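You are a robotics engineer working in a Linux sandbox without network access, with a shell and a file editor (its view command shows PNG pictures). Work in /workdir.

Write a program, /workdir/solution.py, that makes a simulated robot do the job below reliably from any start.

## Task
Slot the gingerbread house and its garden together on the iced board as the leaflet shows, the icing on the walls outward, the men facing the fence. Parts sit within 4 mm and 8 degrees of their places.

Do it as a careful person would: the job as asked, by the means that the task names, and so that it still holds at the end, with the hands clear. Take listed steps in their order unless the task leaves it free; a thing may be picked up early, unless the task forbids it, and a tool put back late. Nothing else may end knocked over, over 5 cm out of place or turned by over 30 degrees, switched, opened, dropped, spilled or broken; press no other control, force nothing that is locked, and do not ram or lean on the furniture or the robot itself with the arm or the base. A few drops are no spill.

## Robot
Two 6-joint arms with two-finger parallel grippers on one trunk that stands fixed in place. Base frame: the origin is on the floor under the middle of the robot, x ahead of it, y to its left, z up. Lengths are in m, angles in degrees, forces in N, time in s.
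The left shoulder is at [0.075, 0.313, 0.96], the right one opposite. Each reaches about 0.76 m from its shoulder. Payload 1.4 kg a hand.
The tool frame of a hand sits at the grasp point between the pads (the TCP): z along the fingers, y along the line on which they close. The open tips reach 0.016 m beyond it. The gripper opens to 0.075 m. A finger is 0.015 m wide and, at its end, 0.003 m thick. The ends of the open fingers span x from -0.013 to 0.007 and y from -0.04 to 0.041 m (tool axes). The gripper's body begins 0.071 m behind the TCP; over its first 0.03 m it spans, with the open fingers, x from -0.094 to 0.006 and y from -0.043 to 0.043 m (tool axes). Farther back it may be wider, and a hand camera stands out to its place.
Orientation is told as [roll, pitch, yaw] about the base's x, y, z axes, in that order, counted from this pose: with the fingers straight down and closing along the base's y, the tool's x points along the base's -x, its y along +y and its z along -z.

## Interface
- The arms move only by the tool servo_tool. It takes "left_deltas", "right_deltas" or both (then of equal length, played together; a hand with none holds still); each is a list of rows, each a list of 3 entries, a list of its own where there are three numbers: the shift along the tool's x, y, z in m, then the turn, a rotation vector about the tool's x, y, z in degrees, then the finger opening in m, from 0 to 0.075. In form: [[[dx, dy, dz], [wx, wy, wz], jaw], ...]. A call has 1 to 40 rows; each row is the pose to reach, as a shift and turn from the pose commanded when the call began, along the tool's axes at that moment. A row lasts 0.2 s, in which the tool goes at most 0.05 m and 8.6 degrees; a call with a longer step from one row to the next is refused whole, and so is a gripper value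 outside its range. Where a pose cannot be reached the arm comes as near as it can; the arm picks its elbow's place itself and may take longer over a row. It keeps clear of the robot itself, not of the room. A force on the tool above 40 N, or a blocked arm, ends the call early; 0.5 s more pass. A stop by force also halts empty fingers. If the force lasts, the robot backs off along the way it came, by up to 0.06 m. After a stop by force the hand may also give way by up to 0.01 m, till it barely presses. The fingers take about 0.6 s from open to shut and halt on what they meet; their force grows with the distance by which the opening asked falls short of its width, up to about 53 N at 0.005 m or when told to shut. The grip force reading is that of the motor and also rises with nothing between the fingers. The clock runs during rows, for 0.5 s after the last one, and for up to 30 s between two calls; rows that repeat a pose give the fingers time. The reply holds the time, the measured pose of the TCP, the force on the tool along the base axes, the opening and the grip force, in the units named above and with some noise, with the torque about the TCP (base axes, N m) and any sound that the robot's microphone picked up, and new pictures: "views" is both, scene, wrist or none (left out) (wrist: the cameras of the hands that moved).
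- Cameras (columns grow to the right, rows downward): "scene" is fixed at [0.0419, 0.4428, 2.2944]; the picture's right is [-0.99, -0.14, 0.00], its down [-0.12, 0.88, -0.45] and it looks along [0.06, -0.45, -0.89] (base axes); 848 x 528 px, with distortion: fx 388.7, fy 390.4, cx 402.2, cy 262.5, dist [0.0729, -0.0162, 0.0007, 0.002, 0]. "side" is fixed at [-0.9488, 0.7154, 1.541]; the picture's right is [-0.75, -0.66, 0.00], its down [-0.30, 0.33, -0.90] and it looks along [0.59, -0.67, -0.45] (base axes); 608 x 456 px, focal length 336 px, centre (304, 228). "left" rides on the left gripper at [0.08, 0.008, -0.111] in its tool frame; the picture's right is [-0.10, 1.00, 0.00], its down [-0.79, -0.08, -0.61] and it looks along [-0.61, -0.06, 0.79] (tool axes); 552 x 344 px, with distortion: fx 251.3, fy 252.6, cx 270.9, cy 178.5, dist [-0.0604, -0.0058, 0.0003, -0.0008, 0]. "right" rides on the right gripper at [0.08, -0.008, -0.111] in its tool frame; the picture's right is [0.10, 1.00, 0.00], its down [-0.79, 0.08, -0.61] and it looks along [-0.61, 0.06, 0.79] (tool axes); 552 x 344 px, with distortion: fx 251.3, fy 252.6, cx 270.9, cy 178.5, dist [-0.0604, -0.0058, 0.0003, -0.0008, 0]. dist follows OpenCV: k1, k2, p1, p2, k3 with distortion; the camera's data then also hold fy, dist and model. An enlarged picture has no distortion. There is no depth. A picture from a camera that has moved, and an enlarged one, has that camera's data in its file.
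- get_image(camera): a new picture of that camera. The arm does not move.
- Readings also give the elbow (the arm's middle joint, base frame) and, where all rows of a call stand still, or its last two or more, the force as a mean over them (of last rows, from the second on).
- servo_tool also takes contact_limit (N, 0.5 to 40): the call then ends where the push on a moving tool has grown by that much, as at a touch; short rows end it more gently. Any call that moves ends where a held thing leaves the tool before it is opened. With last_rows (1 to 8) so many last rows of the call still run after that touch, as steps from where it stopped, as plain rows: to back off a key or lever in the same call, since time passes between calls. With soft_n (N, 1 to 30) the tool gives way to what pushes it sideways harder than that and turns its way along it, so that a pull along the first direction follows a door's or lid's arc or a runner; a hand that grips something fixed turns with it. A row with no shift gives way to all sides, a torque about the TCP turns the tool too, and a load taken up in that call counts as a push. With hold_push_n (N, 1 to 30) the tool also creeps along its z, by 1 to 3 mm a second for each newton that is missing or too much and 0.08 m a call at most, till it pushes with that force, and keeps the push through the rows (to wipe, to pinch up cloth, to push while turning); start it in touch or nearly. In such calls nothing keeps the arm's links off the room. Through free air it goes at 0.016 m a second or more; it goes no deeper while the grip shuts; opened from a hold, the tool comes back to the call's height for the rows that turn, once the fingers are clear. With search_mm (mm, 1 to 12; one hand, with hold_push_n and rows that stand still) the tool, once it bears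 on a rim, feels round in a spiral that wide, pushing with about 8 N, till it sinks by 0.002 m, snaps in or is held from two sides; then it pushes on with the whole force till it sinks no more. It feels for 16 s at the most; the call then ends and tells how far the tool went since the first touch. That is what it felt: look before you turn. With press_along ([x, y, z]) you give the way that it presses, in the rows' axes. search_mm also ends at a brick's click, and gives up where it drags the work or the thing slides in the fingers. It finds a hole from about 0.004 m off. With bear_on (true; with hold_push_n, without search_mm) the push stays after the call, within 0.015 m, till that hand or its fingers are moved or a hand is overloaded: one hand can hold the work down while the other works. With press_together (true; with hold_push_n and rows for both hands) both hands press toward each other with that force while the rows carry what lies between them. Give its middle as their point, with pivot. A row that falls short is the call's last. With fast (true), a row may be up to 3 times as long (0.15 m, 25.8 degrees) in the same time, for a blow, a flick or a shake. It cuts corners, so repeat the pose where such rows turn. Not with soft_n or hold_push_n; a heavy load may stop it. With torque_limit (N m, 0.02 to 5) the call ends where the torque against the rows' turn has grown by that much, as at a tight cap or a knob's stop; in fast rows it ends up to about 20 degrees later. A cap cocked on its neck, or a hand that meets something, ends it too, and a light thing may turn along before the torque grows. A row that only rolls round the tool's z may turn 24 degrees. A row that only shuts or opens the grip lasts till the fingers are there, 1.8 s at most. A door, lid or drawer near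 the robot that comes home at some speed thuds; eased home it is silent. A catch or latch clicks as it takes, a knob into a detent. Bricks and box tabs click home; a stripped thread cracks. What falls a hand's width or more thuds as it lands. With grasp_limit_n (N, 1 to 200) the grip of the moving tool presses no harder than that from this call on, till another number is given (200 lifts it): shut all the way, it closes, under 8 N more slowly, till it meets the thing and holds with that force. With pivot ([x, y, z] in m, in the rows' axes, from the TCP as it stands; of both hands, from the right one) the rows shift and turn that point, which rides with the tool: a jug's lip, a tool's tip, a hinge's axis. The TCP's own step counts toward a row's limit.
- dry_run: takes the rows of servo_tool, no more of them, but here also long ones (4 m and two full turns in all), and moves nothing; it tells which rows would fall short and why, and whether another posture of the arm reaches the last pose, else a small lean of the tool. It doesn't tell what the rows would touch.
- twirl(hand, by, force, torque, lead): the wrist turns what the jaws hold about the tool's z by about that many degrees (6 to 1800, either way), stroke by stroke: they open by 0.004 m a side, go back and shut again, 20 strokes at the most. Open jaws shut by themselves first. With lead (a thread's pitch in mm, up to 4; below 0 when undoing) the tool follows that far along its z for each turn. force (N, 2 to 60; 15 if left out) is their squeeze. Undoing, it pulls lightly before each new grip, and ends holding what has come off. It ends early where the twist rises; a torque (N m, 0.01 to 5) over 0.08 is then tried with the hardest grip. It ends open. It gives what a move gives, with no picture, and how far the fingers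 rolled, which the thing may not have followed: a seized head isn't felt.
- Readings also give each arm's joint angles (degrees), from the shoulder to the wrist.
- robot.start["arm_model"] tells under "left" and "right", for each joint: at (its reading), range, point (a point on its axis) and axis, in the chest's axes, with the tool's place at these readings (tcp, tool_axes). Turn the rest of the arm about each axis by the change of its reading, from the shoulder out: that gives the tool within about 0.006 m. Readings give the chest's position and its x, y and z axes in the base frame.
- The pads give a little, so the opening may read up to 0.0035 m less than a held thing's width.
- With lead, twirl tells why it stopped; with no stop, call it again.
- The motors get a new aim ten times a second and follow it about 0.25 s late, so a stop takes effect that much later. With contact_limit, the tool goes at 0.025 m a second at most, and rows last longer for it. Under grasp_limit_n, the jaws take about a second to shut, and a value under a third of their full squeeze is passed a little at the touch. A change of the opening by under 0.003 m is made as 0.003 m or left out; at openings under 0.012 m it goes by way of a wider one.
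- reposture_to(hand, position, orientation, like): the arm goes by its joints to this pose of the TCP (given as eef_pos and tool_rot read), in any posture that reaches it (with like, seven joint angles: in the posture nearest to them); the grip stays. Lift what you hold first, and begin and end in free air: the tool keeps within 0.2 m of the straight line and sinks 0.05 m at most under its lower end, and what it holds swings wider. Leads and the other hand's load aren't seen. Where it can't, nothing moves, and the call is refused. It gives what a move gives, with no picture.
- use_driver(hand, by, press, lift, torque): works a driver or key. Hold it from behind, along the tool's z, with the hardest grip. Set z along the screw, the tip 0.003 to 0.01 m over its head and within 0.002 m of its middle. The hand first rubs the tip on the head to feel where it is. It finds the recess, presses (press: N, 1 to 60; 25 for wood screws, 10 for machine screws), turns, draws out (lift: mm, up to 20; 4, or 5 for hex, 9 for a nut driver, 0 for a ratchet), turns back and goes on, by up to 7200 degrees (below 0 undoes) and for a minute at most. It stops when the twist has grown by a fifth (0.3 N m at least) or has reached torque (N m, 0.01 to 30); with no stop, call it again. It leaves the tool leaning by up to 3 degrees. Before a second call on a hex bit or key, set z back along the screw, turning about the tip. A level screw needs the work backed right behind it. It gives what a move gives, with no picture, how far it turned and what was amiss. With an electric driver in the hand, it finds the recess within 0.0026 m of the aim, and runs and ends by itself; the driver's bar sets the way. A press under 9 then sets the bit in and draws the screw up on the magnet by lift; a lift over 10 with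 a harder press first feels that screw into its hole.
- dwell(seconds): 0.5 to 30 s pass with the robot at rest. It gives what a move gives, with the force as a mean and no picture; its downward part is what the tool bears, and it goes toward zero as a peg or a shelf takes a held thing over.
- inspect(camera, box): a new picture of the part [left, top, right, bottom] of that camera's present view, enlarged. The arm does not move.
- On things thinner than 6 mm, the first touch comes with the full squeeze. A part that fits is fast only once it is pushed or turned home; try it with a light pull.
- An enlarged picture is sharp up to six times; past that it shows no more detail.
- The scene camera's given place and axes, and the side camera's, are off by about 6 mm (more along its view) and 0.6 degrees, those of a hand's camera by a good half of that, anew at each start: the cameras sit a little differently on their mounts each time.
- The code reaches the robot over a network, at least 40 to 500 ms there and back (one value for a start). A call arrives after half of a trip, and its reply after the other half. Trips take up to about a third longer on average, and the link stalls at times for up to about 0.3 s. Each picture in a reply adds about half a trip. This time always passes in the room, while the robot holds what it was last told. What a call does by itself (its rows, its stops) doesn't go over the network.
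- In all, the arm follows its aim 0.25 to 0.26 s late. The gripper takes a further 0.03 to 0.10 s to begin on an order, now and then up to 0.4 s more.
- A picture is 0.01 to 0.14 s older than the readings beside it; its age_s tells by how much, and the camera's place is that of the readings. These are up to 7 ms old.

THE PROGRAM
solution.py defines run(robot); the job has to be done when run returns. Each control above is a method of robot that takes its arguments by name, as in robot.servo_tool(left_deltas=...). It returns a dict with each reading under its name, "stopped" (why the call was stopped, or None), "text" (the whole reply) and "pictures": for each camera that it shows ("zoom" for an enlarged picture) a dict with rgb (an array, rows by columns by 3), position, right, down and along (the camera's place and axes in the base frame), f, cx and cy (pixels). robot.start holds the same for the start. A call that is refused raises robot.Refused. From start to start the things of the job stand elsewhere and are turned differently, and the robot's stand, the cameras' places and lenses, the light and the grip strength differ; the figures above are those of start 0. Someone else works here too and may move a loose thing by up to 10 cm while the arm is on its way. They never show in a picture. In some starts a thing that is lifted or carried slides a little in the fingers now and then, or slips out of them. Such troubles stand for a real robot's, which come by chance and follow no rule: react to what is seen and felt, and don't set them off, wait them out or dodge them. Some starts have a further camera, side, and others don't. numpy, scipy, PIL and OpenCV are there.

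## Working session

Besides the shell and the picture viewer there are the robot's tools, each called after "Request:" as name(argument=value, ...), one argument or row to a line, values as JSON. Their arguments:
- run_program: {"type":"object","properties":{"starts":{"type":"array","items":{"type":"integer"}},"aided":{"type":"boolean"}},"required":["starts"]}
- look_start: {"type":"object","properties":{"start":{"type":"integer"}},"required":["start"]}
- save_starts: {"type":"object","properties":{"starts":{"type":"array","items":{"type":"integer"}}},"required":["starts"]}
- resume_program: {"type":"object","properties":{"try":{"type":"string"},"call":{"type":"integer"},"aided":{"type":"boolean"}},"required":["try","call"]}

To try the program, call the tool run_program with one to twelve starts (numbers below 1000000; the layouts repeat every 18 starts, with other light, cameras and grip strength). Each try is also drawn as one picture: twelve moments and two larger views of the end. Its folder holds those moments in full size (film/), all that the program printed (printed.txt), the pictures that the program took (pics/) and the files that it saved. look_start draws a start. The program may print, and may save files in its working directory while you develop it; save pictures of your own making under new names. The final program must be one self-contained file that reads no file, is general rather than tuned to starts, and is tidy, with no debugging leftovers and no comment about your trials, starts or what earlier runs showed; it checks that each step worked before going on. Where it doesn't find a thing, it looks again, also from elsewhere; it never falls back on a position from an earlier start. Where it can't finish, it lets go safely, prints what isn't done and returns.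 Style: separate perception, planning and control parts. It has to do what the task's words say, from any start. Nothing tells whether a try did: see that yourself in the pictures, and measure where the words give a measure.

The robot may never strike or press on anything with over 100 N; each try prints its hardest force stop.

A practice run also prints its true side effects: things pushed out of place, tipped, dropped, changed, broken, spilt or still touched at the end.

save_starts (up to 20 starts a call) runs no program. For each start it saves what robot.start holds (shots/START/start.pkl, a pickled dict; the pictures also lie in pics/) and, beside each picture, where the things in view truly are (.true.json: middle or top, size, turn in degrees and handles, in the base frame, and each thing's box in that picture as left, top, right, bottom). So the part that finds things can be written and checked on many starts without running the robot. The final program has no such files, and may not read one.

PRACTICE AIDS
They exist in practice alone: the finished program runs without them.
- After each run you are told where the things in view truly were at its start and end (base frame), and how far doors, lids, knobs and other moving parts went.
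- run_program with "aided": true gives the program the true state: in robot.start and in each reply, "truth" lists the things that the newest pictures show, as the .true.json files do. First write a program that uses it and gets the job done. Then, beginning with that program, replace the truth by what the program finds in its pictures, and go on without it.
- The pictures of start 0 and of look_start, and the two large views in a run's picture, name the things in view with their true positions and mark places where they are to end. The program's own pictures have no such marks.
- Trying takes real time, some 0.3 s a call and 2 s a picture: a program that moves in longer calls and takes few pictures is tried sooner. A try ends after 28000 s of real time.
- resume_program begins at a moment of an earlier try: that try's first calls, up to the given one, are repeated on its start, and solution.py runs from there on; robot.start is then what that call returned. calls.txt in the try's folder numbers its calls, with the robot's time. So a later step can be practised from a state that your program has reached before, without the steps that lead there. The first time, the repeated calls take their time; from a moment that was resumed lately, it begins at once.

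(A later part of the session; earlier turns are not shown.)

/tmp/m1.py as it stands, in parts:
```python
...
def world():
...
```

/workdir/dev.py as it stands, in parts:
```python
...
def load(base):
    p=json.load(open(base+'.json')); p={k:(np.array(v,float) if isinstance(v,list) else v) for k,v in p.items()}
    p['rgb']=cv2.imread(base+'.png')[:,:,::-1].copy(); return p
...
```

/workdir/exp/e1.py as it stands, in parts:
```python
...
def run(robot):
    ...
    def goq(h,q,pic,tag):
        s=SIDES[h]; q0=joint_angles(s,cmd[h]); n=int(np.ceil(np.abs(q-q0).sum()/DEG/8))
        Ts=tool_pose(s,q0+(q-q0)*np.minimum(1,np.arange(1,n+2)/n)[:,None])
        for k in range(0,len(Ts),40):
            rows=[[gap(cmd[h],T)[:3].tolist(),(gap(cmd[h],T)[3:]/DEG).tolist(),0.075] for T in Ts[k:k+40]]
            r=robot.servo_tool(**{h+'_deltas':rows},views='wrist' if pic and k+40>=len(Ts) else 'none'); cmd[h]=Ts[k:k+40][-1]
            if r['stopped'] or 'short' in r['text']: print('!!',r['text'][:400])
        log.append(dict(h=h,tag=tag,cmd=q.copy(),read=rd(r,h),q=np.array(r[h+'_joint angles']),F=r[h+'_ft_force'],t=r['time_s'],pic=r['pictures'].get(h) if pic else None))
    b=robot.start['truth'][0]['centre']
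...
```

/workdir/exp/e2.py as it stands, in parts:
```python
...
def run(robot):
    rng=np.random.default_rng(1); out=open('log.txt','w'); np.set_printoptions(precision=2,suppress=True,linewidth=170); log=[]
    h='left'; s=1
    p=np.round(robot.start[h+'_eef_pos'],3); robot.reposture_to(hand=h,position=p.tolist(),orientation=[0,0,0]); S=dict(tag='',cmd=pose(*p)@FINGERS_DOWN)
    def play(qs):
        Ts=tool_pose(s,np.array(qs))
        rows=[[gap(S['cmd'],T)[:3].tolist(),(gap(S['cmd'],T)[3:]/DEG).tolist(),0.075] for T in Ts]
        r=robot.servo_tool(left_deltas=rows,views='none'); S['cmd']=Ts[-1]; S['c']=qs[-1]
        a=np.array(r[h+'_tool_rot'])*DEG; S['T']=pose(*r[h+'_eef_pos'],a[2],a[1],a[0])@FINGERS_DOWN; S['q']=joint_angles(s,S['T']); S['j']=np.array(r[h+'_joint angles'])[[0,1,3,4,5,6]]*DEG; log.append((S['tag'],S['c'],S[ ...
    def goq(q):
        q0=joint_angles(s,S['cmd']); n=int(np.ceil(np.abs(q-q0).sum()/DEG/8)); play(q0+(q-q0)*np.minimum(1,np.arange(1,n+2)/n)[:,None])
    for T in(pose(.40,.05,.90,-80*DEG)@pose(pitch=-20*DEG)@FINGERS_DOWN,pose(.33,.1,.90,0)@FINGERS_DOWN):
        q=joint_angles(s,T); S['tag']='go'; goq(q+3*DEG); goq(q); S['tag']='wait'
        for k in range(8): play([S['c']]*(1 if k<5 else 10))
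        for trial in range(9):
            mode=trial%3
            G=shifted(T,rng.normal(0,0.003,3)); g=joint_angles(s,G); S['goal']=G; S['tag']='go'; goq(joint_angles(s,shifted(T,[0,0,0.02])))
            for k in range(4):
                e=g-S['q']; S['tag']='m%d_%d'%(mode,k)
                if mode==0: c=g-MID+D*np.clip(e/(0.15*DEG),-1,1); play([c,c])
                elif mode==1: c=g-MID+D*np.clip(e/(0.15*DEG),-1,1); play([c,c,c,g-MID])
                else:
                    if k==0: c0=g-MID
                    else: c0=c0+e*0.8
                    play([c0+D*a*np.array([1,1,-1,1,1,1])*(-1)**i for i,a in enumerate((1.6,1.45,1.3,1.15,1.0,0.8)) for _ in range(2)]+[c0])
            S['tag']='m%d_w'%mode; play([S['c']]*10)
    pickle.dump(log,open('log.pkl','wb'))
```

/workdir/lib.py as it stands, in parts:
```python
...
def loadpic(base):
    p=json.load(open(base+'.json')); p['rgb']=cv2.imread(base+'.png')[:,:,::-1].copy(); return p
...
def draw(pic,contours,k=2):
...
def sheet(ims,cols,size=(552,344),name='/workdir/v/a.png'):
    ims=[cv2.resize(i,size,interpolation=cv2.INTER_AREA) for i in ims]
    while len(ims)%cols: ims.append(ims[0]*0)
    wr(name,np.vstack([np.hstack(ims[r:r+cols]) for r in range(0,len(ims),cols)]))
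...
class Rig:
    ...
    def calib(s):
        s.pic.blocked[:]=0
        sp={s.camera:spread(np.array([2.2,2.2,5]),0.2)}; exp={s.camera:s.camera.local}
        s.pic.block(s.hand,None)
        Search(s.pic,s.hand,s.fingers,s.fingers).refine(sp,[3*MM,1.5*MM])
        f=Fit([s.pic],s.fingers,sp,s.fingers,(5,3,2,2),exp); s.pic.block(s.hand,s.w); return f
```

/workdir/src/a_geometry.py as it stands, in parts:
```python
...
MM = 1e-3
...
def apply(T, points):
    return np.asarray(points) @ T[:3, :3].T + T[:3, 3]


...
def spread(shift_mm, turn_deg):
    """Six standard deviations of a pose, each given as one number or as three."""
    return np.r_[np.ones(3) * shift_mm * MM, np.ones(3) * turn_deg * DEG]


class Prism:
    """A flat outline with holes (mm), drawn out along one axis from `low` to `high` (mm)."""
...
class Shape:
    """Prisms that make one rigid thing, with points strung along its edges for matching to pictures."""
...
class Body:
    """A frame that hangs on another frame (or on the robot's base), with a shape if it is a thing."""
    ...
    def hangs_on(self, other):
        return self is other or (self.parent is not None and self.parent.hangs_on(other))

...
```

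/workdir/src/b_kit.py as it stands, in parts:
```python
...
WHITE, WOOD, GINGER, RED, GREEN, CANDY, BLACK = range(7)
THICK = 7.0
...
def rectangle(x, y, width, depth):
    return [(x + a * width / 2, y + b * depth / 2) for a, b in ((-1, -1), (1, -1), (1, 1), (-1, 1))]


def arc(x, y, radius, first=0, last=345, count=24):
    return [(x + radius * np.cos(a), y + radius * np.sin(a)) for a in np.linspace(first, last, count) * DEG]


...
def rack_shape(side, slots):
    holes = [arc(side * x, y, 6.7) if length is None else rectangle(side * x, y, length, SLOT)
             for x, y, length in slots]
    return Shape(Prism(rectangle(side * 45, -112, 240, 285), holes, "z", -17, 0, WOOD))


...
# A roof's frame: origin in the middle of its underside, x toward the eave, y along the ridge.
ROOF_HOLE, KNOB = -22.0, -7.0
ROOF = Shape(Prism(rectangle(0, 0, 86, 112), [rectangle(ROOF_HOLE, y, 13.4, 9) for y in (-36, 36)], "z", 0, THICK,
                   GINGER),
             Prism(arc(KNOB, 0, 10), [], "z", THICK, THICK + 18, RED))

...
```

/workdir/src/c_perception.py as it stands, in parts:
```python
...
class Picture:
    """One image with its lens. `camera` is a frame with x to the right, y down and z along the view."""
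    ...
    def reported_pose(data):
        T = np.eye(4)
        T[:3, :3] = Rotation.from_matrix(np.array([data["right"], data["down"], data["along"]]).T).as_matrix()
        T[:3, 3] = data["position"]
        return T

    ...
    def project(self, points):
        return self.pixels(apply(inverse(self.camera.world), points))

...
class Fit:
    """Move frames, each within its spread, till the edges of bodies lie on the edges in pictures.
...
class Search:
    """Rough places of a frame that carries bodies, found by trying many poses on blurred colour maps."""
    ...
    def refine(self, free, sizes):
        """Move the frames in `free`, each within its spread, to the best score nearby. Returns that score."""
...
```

View /workdir/v/a.png

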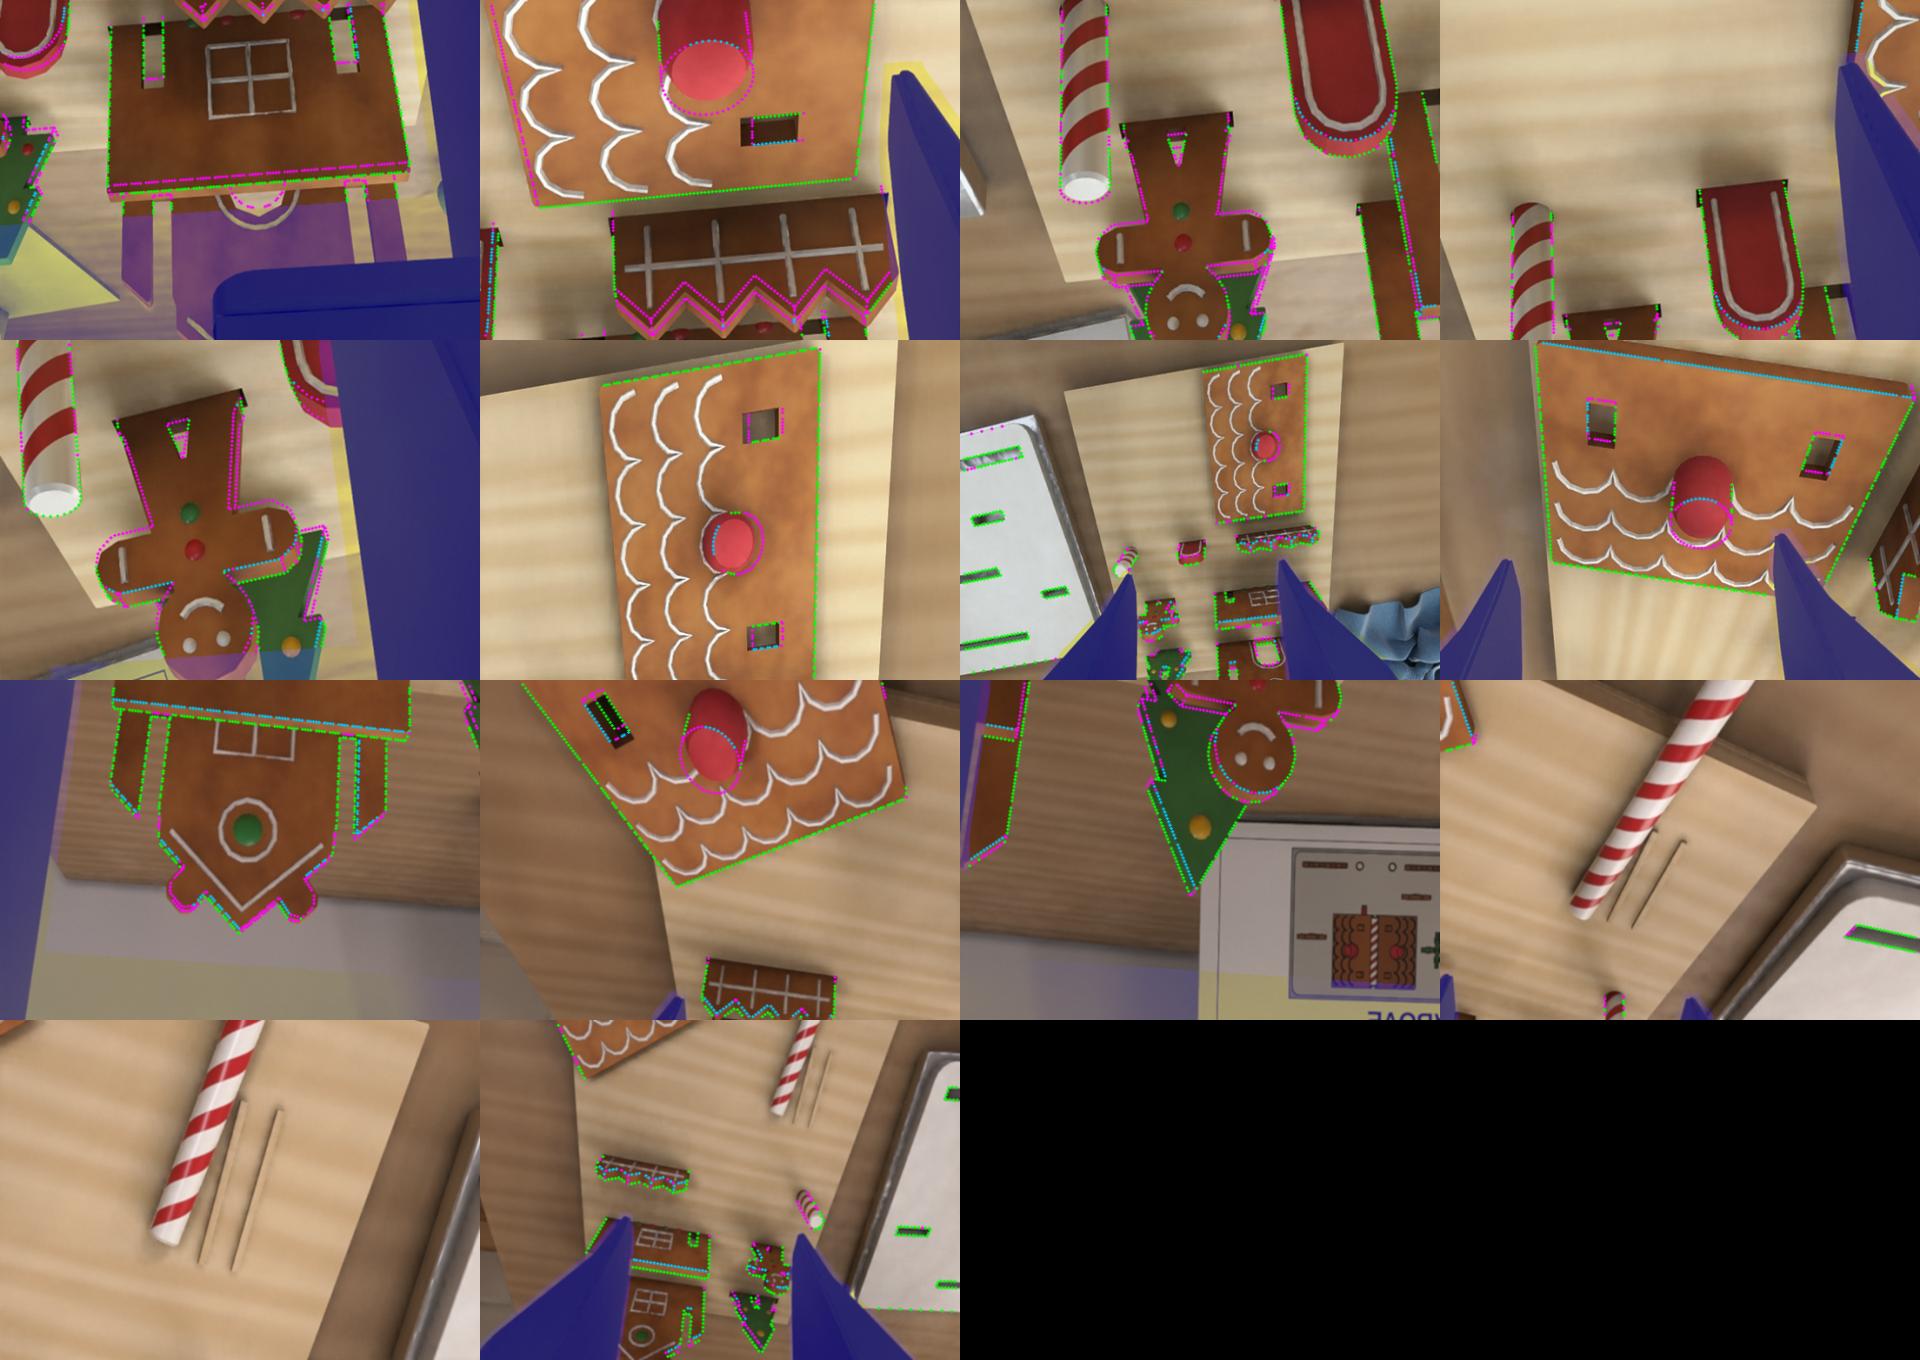

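```bash
cd /workdir && grep -i -n "roof" runs/009_start14/printed.txt | head; cat > /tmp/m3.py <<'E'
exec(open('/tmp/m1.py').read().split("if __name__")[0])
ims=[]
slab=Shape(Prism(rectangle(0, 0, 86, 112), [rectangle(-20, y, 14.3, 9.2) for y in (-36, 36)], "z", 0, THICK,GINGER))
def ring(z,T,x,r,h,im,col):
    p=z.project(apply(T,np.array([[*a,h] for a in arc(x,0,r,0,355,72)])*MM))
    for q in p: cv2.circle(im,(int(q[0]*2),int(q[1]*2)),1,col,-1)
for n,h,zz in (('fa','left','z1'),('ta','left','z0'),('ra','left','z0'),('ga','right','z1')):
    W=world(); rig=Rig(h,loadpic('/workdir/runs/010_start0/'+n)); rig.calib()
    r=W[h+'roof']; r.shape=slab
    scene=list(W.values()); bodies=[b for b in scene if b.hangs_on(W[h]) and b is not W[h]]
    sp={rig.hand:spread(15,4)}
    sc=Search(rig.pic,W[h],bodies,scene,300).refine(sp,[10*MM,5*MM,2.5*MM])
    free={rig.hand:spread(15,4),r:spread(np.array([3,3,.1]),np.array([.1,.1,3]))}
    f=Fit([rig.pic],bodies+[W['board']],free,scene)
    z=Picture(loadpic('/workdir/runs/010_start0/%s_%s'%(n,zz)),rig.camera)
    f=Fit([rig.pic,z],[r],{rig.hand:spread(3,1)},scene,(8,5,4,3))
    im=draw(z,f.contours); ring(z,r.world,-5,10,7,im,(0,255,255)); ring(z,r.world,-5,8,25,im,(255,255,0))
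    c=z.project(apply(r.world,np.array([-5,0,16])*MM))*2; x,y=int(np.clip(c[0],200,904)),int(np.clip(c[1],200,494)); ims.append(im[y-200:y+200,x-200:x+200])
sheet(ims,4,(400,400))
E
python /tmp/m3.py
```

```text
13:l_roof 237.7 [0.2789, 0.3265, 0.786] err [4.9 1.5 4. ] dq [-0.27 -0.88 -0.4   0.08 -0.2  -0.47] [0.6, -0.2, 0.8] 0.0 None
14:l_roof 251.3 [0.3629, 0.1205, 0.9043] err [2.7 0.2 4.2] dq [ 0.39 -0.98 -0.75  0.73  1.27 -0.79] [0.6, 0.5, 0.7] 0.0 None
```

View /workdir/v/a.png

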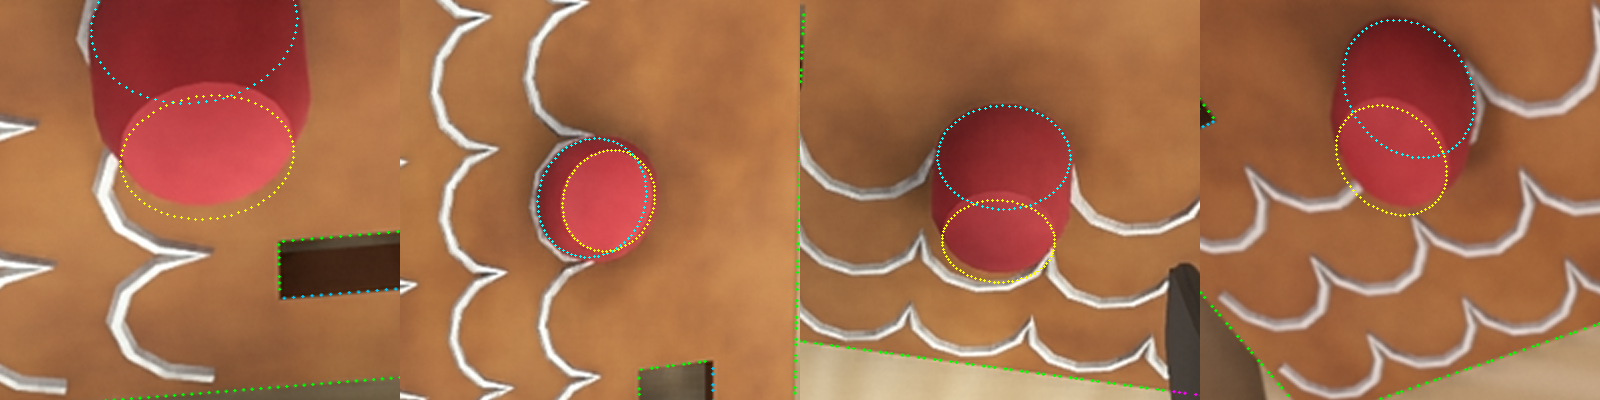

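```bash
cd /workdir && python - <<'E'
import re
s=open('src/b_kit.py').read()
s=s.replace('rectangle(side * 45, -112, 240, 285)','rectangle(side * 45, -110, 240, 280)')
s=s.replace('ROOF_HOLE, KNOB = -22.0, -7.0','ROOF_HOLE, KNOB = -20.0, -5.0').replace('13.4, 9) for y','14.3, 9.2) for y')
s=s.replace('Prism(arc(KNOB, 0, 10), [], "z", THICK, THICK + 18, RED))','Prism(arc(KNOB, 0, 10), [], "z", THICK, 20, RED), Prism(arc(KNOB, 0, 8), [], "z", 20, 23, RED))')
open('src/b_kit.py','w').write(s)
E
cat > /tmp/s.py <<'E'
import sys; sys.path.insert(0,'/workdir')
from lib import *
ims=[loadpic('/workdir/runs/009_start14/'+n+k)['rgb'] for n in ('l_doorgable','l_wall','l_door','l_shorttreebiscuit','l_man','r_talltreebiscuit') for k in('_pre','_own')]
sheet(ims,4,(480,300))
E
python /tmp/s.py
```

```text
(no output)
```

View /workdir/v/a.png

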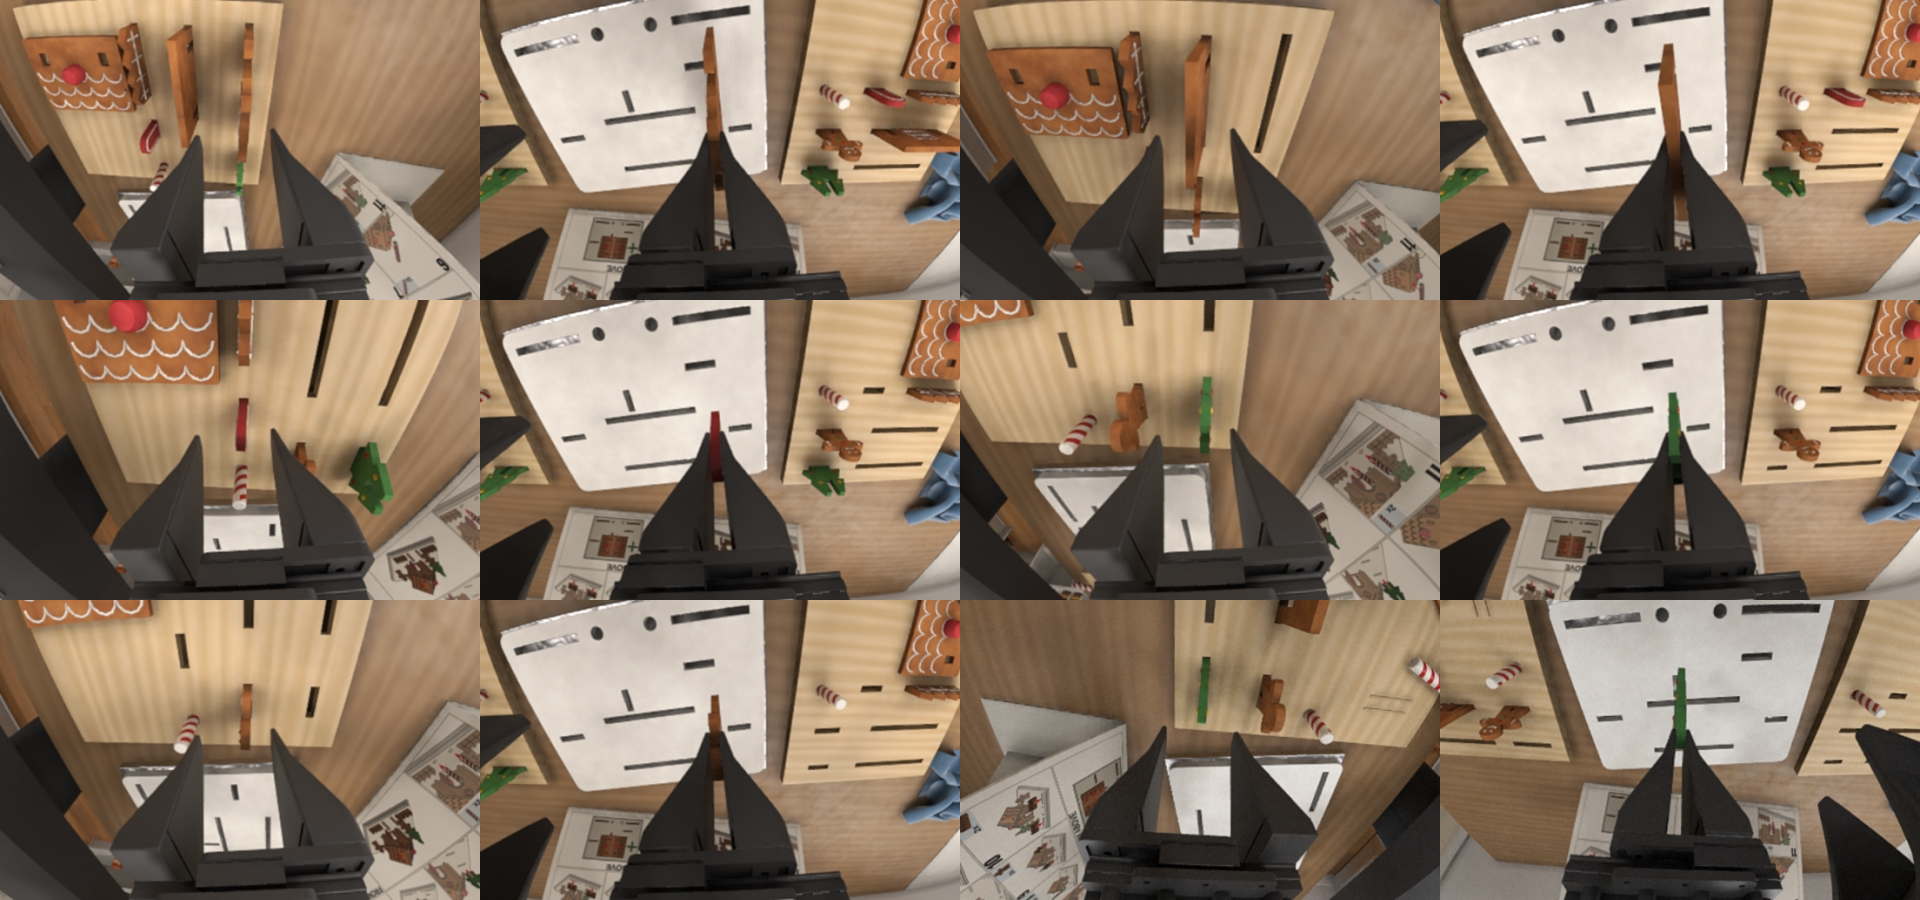

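```bash
cd /workdir && cat > /tmp/s.py <<'E'
import sys; sys.path.insert(0,'/workdir')
from lib import *
import os
ims=[]
for n in (14,4,6,2):
    d=pickle.load(open('shots/%d/start.pkl'%n,'rb'))
    for c in ('side','scene'):
        if c not in d['pictures']: continue
        p=d['pictures'][c]; pic=Picture(p,Body('c',None,Picture.reported_pose(p)))
        px=pic.project(np.array([[0.3,0,0.85]]))[0]; r=int(pic.focal[0]/np.linalg.norm(np.array(p['position'])-[0.3,0,0.85])*0.62)
        im=cv2.copyMakeBorder(np.ascontiguousarray(p['rgb']),300,300,300,300,0); x,y=(px+300).astype(int); ims.append(im[y-r:y+r,x-r:x+r])
print(len(ims)); sheet(ims[:6],3,(560,560))
E
python /tmp/s.py; grep -h -i -m3 -E "short|robot itself|clear" runs/00[3-9]*/printed.txt runs/01*/printed.txt | cut -c1-400 | head
```

```text
8
[{"name": "iced cake board", "centre": [0.447, 0.038, 0.752], "size": [0.29, 0.23, 0.024], "yaw": -87.0, "tilt": 0, "foot_top_z": [0.74, 0.764]}, {"name": "door gable", "centre": [0.564, 0.375, 0.807], "size": [0.112, 0.007, 0.125], "yaw": -90.0, "tilt": 0, "foot_top_z": [0.745, 0.87]}, {"name": "window gable", "centre": [0.561, -0.329, 0.807], "size": [0.112, 0.007, 0.125], "yaw": -94.0, "tilt": 
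[{"name": "iced cake board", "centre": [0.447, 0.038, 0.752], "size": [0.29, 0.23, 0.024], "yaw": -87.0, "tilt": 0, "foot_top_z": [0.74, 0.764]}, {"name": "door gable", "centre": [0.564, 0.375, 0.807], "size": [0.112, 0.007, 0.125], "yaw": -90.0, "tilt": 0, "foot_top_z": [0.745, 0.87]}, {"name": "window gable", "centre": [0.561, -0.329, 0.807], "size": [0.112, 0.007, 0.125], "yaw": -94.0, "tilt": 
{'stopped': None, 'text': 'left hand would fall short: row 1, 2 (row 1: joint 6 at its end (1 is at the shoulder); short by 0.002 m and 10.0 degrees; no clear posture reaches the last pose from here)', 'left hand would fall short': 'row 1, 2 (row 1: joint 6 at its end (1 is at the shoulder); short by 0.002 m and 10.0 degrees; no clear posture reaches the last pose from here)', 'pictures': {}}
l_shorttreebiscuit 131.9 [0.4723, 0.2087, 0.8082] err [ 8.3 -1.3  7.2] dq [-0.05 -0.89 -0.36 -0.75  0.2  -0.75] [-0.1, 0.6, 0.2] 0.0052 None
l_shorttreebiscuit 143.9 [0.3468, 0.0469, 0.9027] err [-3.4  6.6  2.6] dq [-0.45 -1.12  1.2   0.41 -0.   -0.75] [-2.5, 2.8, -1.8] 0.0052 None
```

View /workdir/v/a.png

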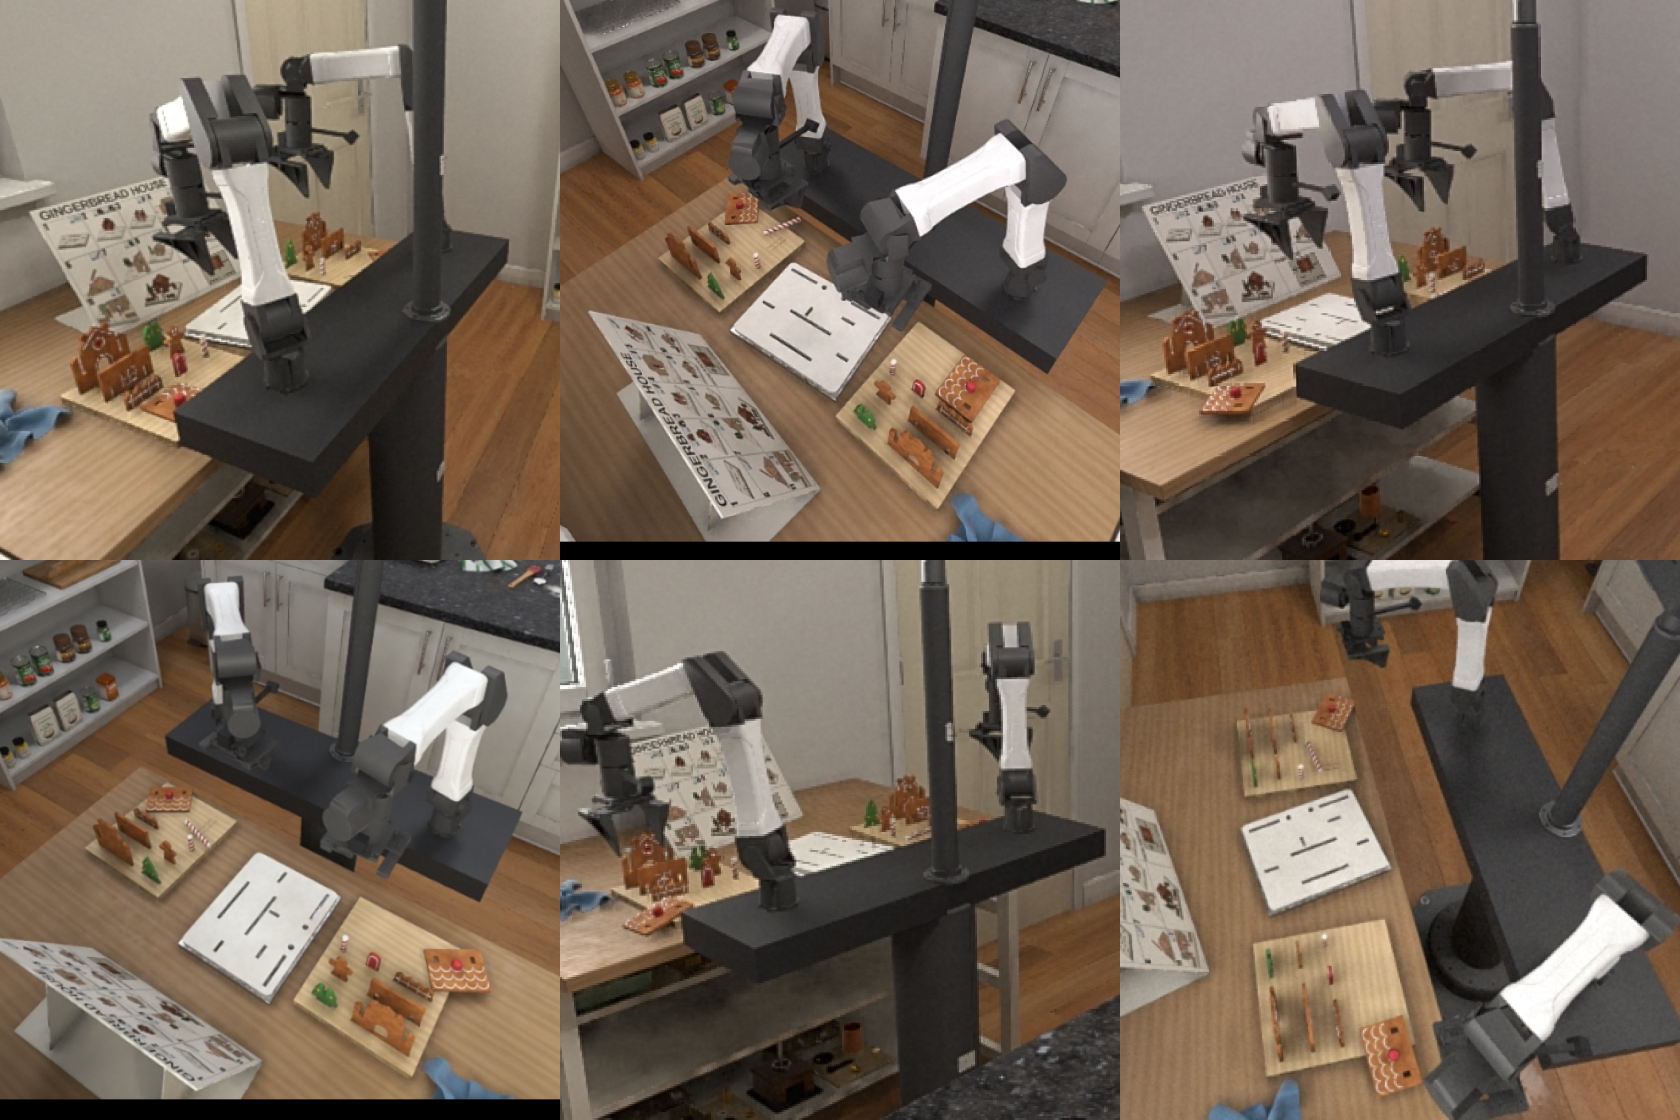

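```bash
cd /workdir && cat > /tmp/s.py <<'E'
import sys; sys.path.insert(0,'/workdir')
from lib import *
ims=[]
for n in (14,6,4):
    d=pickle.load(open('shots/%d/start.pkl'%n,'rb'))
    for c in ('side','scene'):
        if c not in d['pictures'] or (n==4 and c=='side'): continue
        p=d['pictures'][c]; pic=Picture(p,Body('c',None,Picture.reported_pose(p)))
        im=cv2.resize(np.ascontiguousarray(p['rgb']),None,fx=3,fy=3)
        for q in pic.project(np.array([[x,y,z] for x in(-.12,.13) for y in np.linspace(-.45,.45,31) for z in(.893,.833)])): cv2.circle(im,(int(q[0]*3),int(q[1]*3)),2,(0,255,0),-1)
        px=pic.project(np.array([[0.1,0,0.85]]))[0]*3; r=int(3*pic.focal[0]/np.linalg.norm(np.array(p['position'])-[0.1,0,0.85])*0.55)
        im=cv2.copyMakeBorder(im,900,900,900,900,0); x,y=(px+900).astype(int); ims.append(im[y-r:y+r,x-r:x+r])
sheet(ims[:3],3,(520,520))
E
python /tmp/s.py
```

```text
(no output)
```

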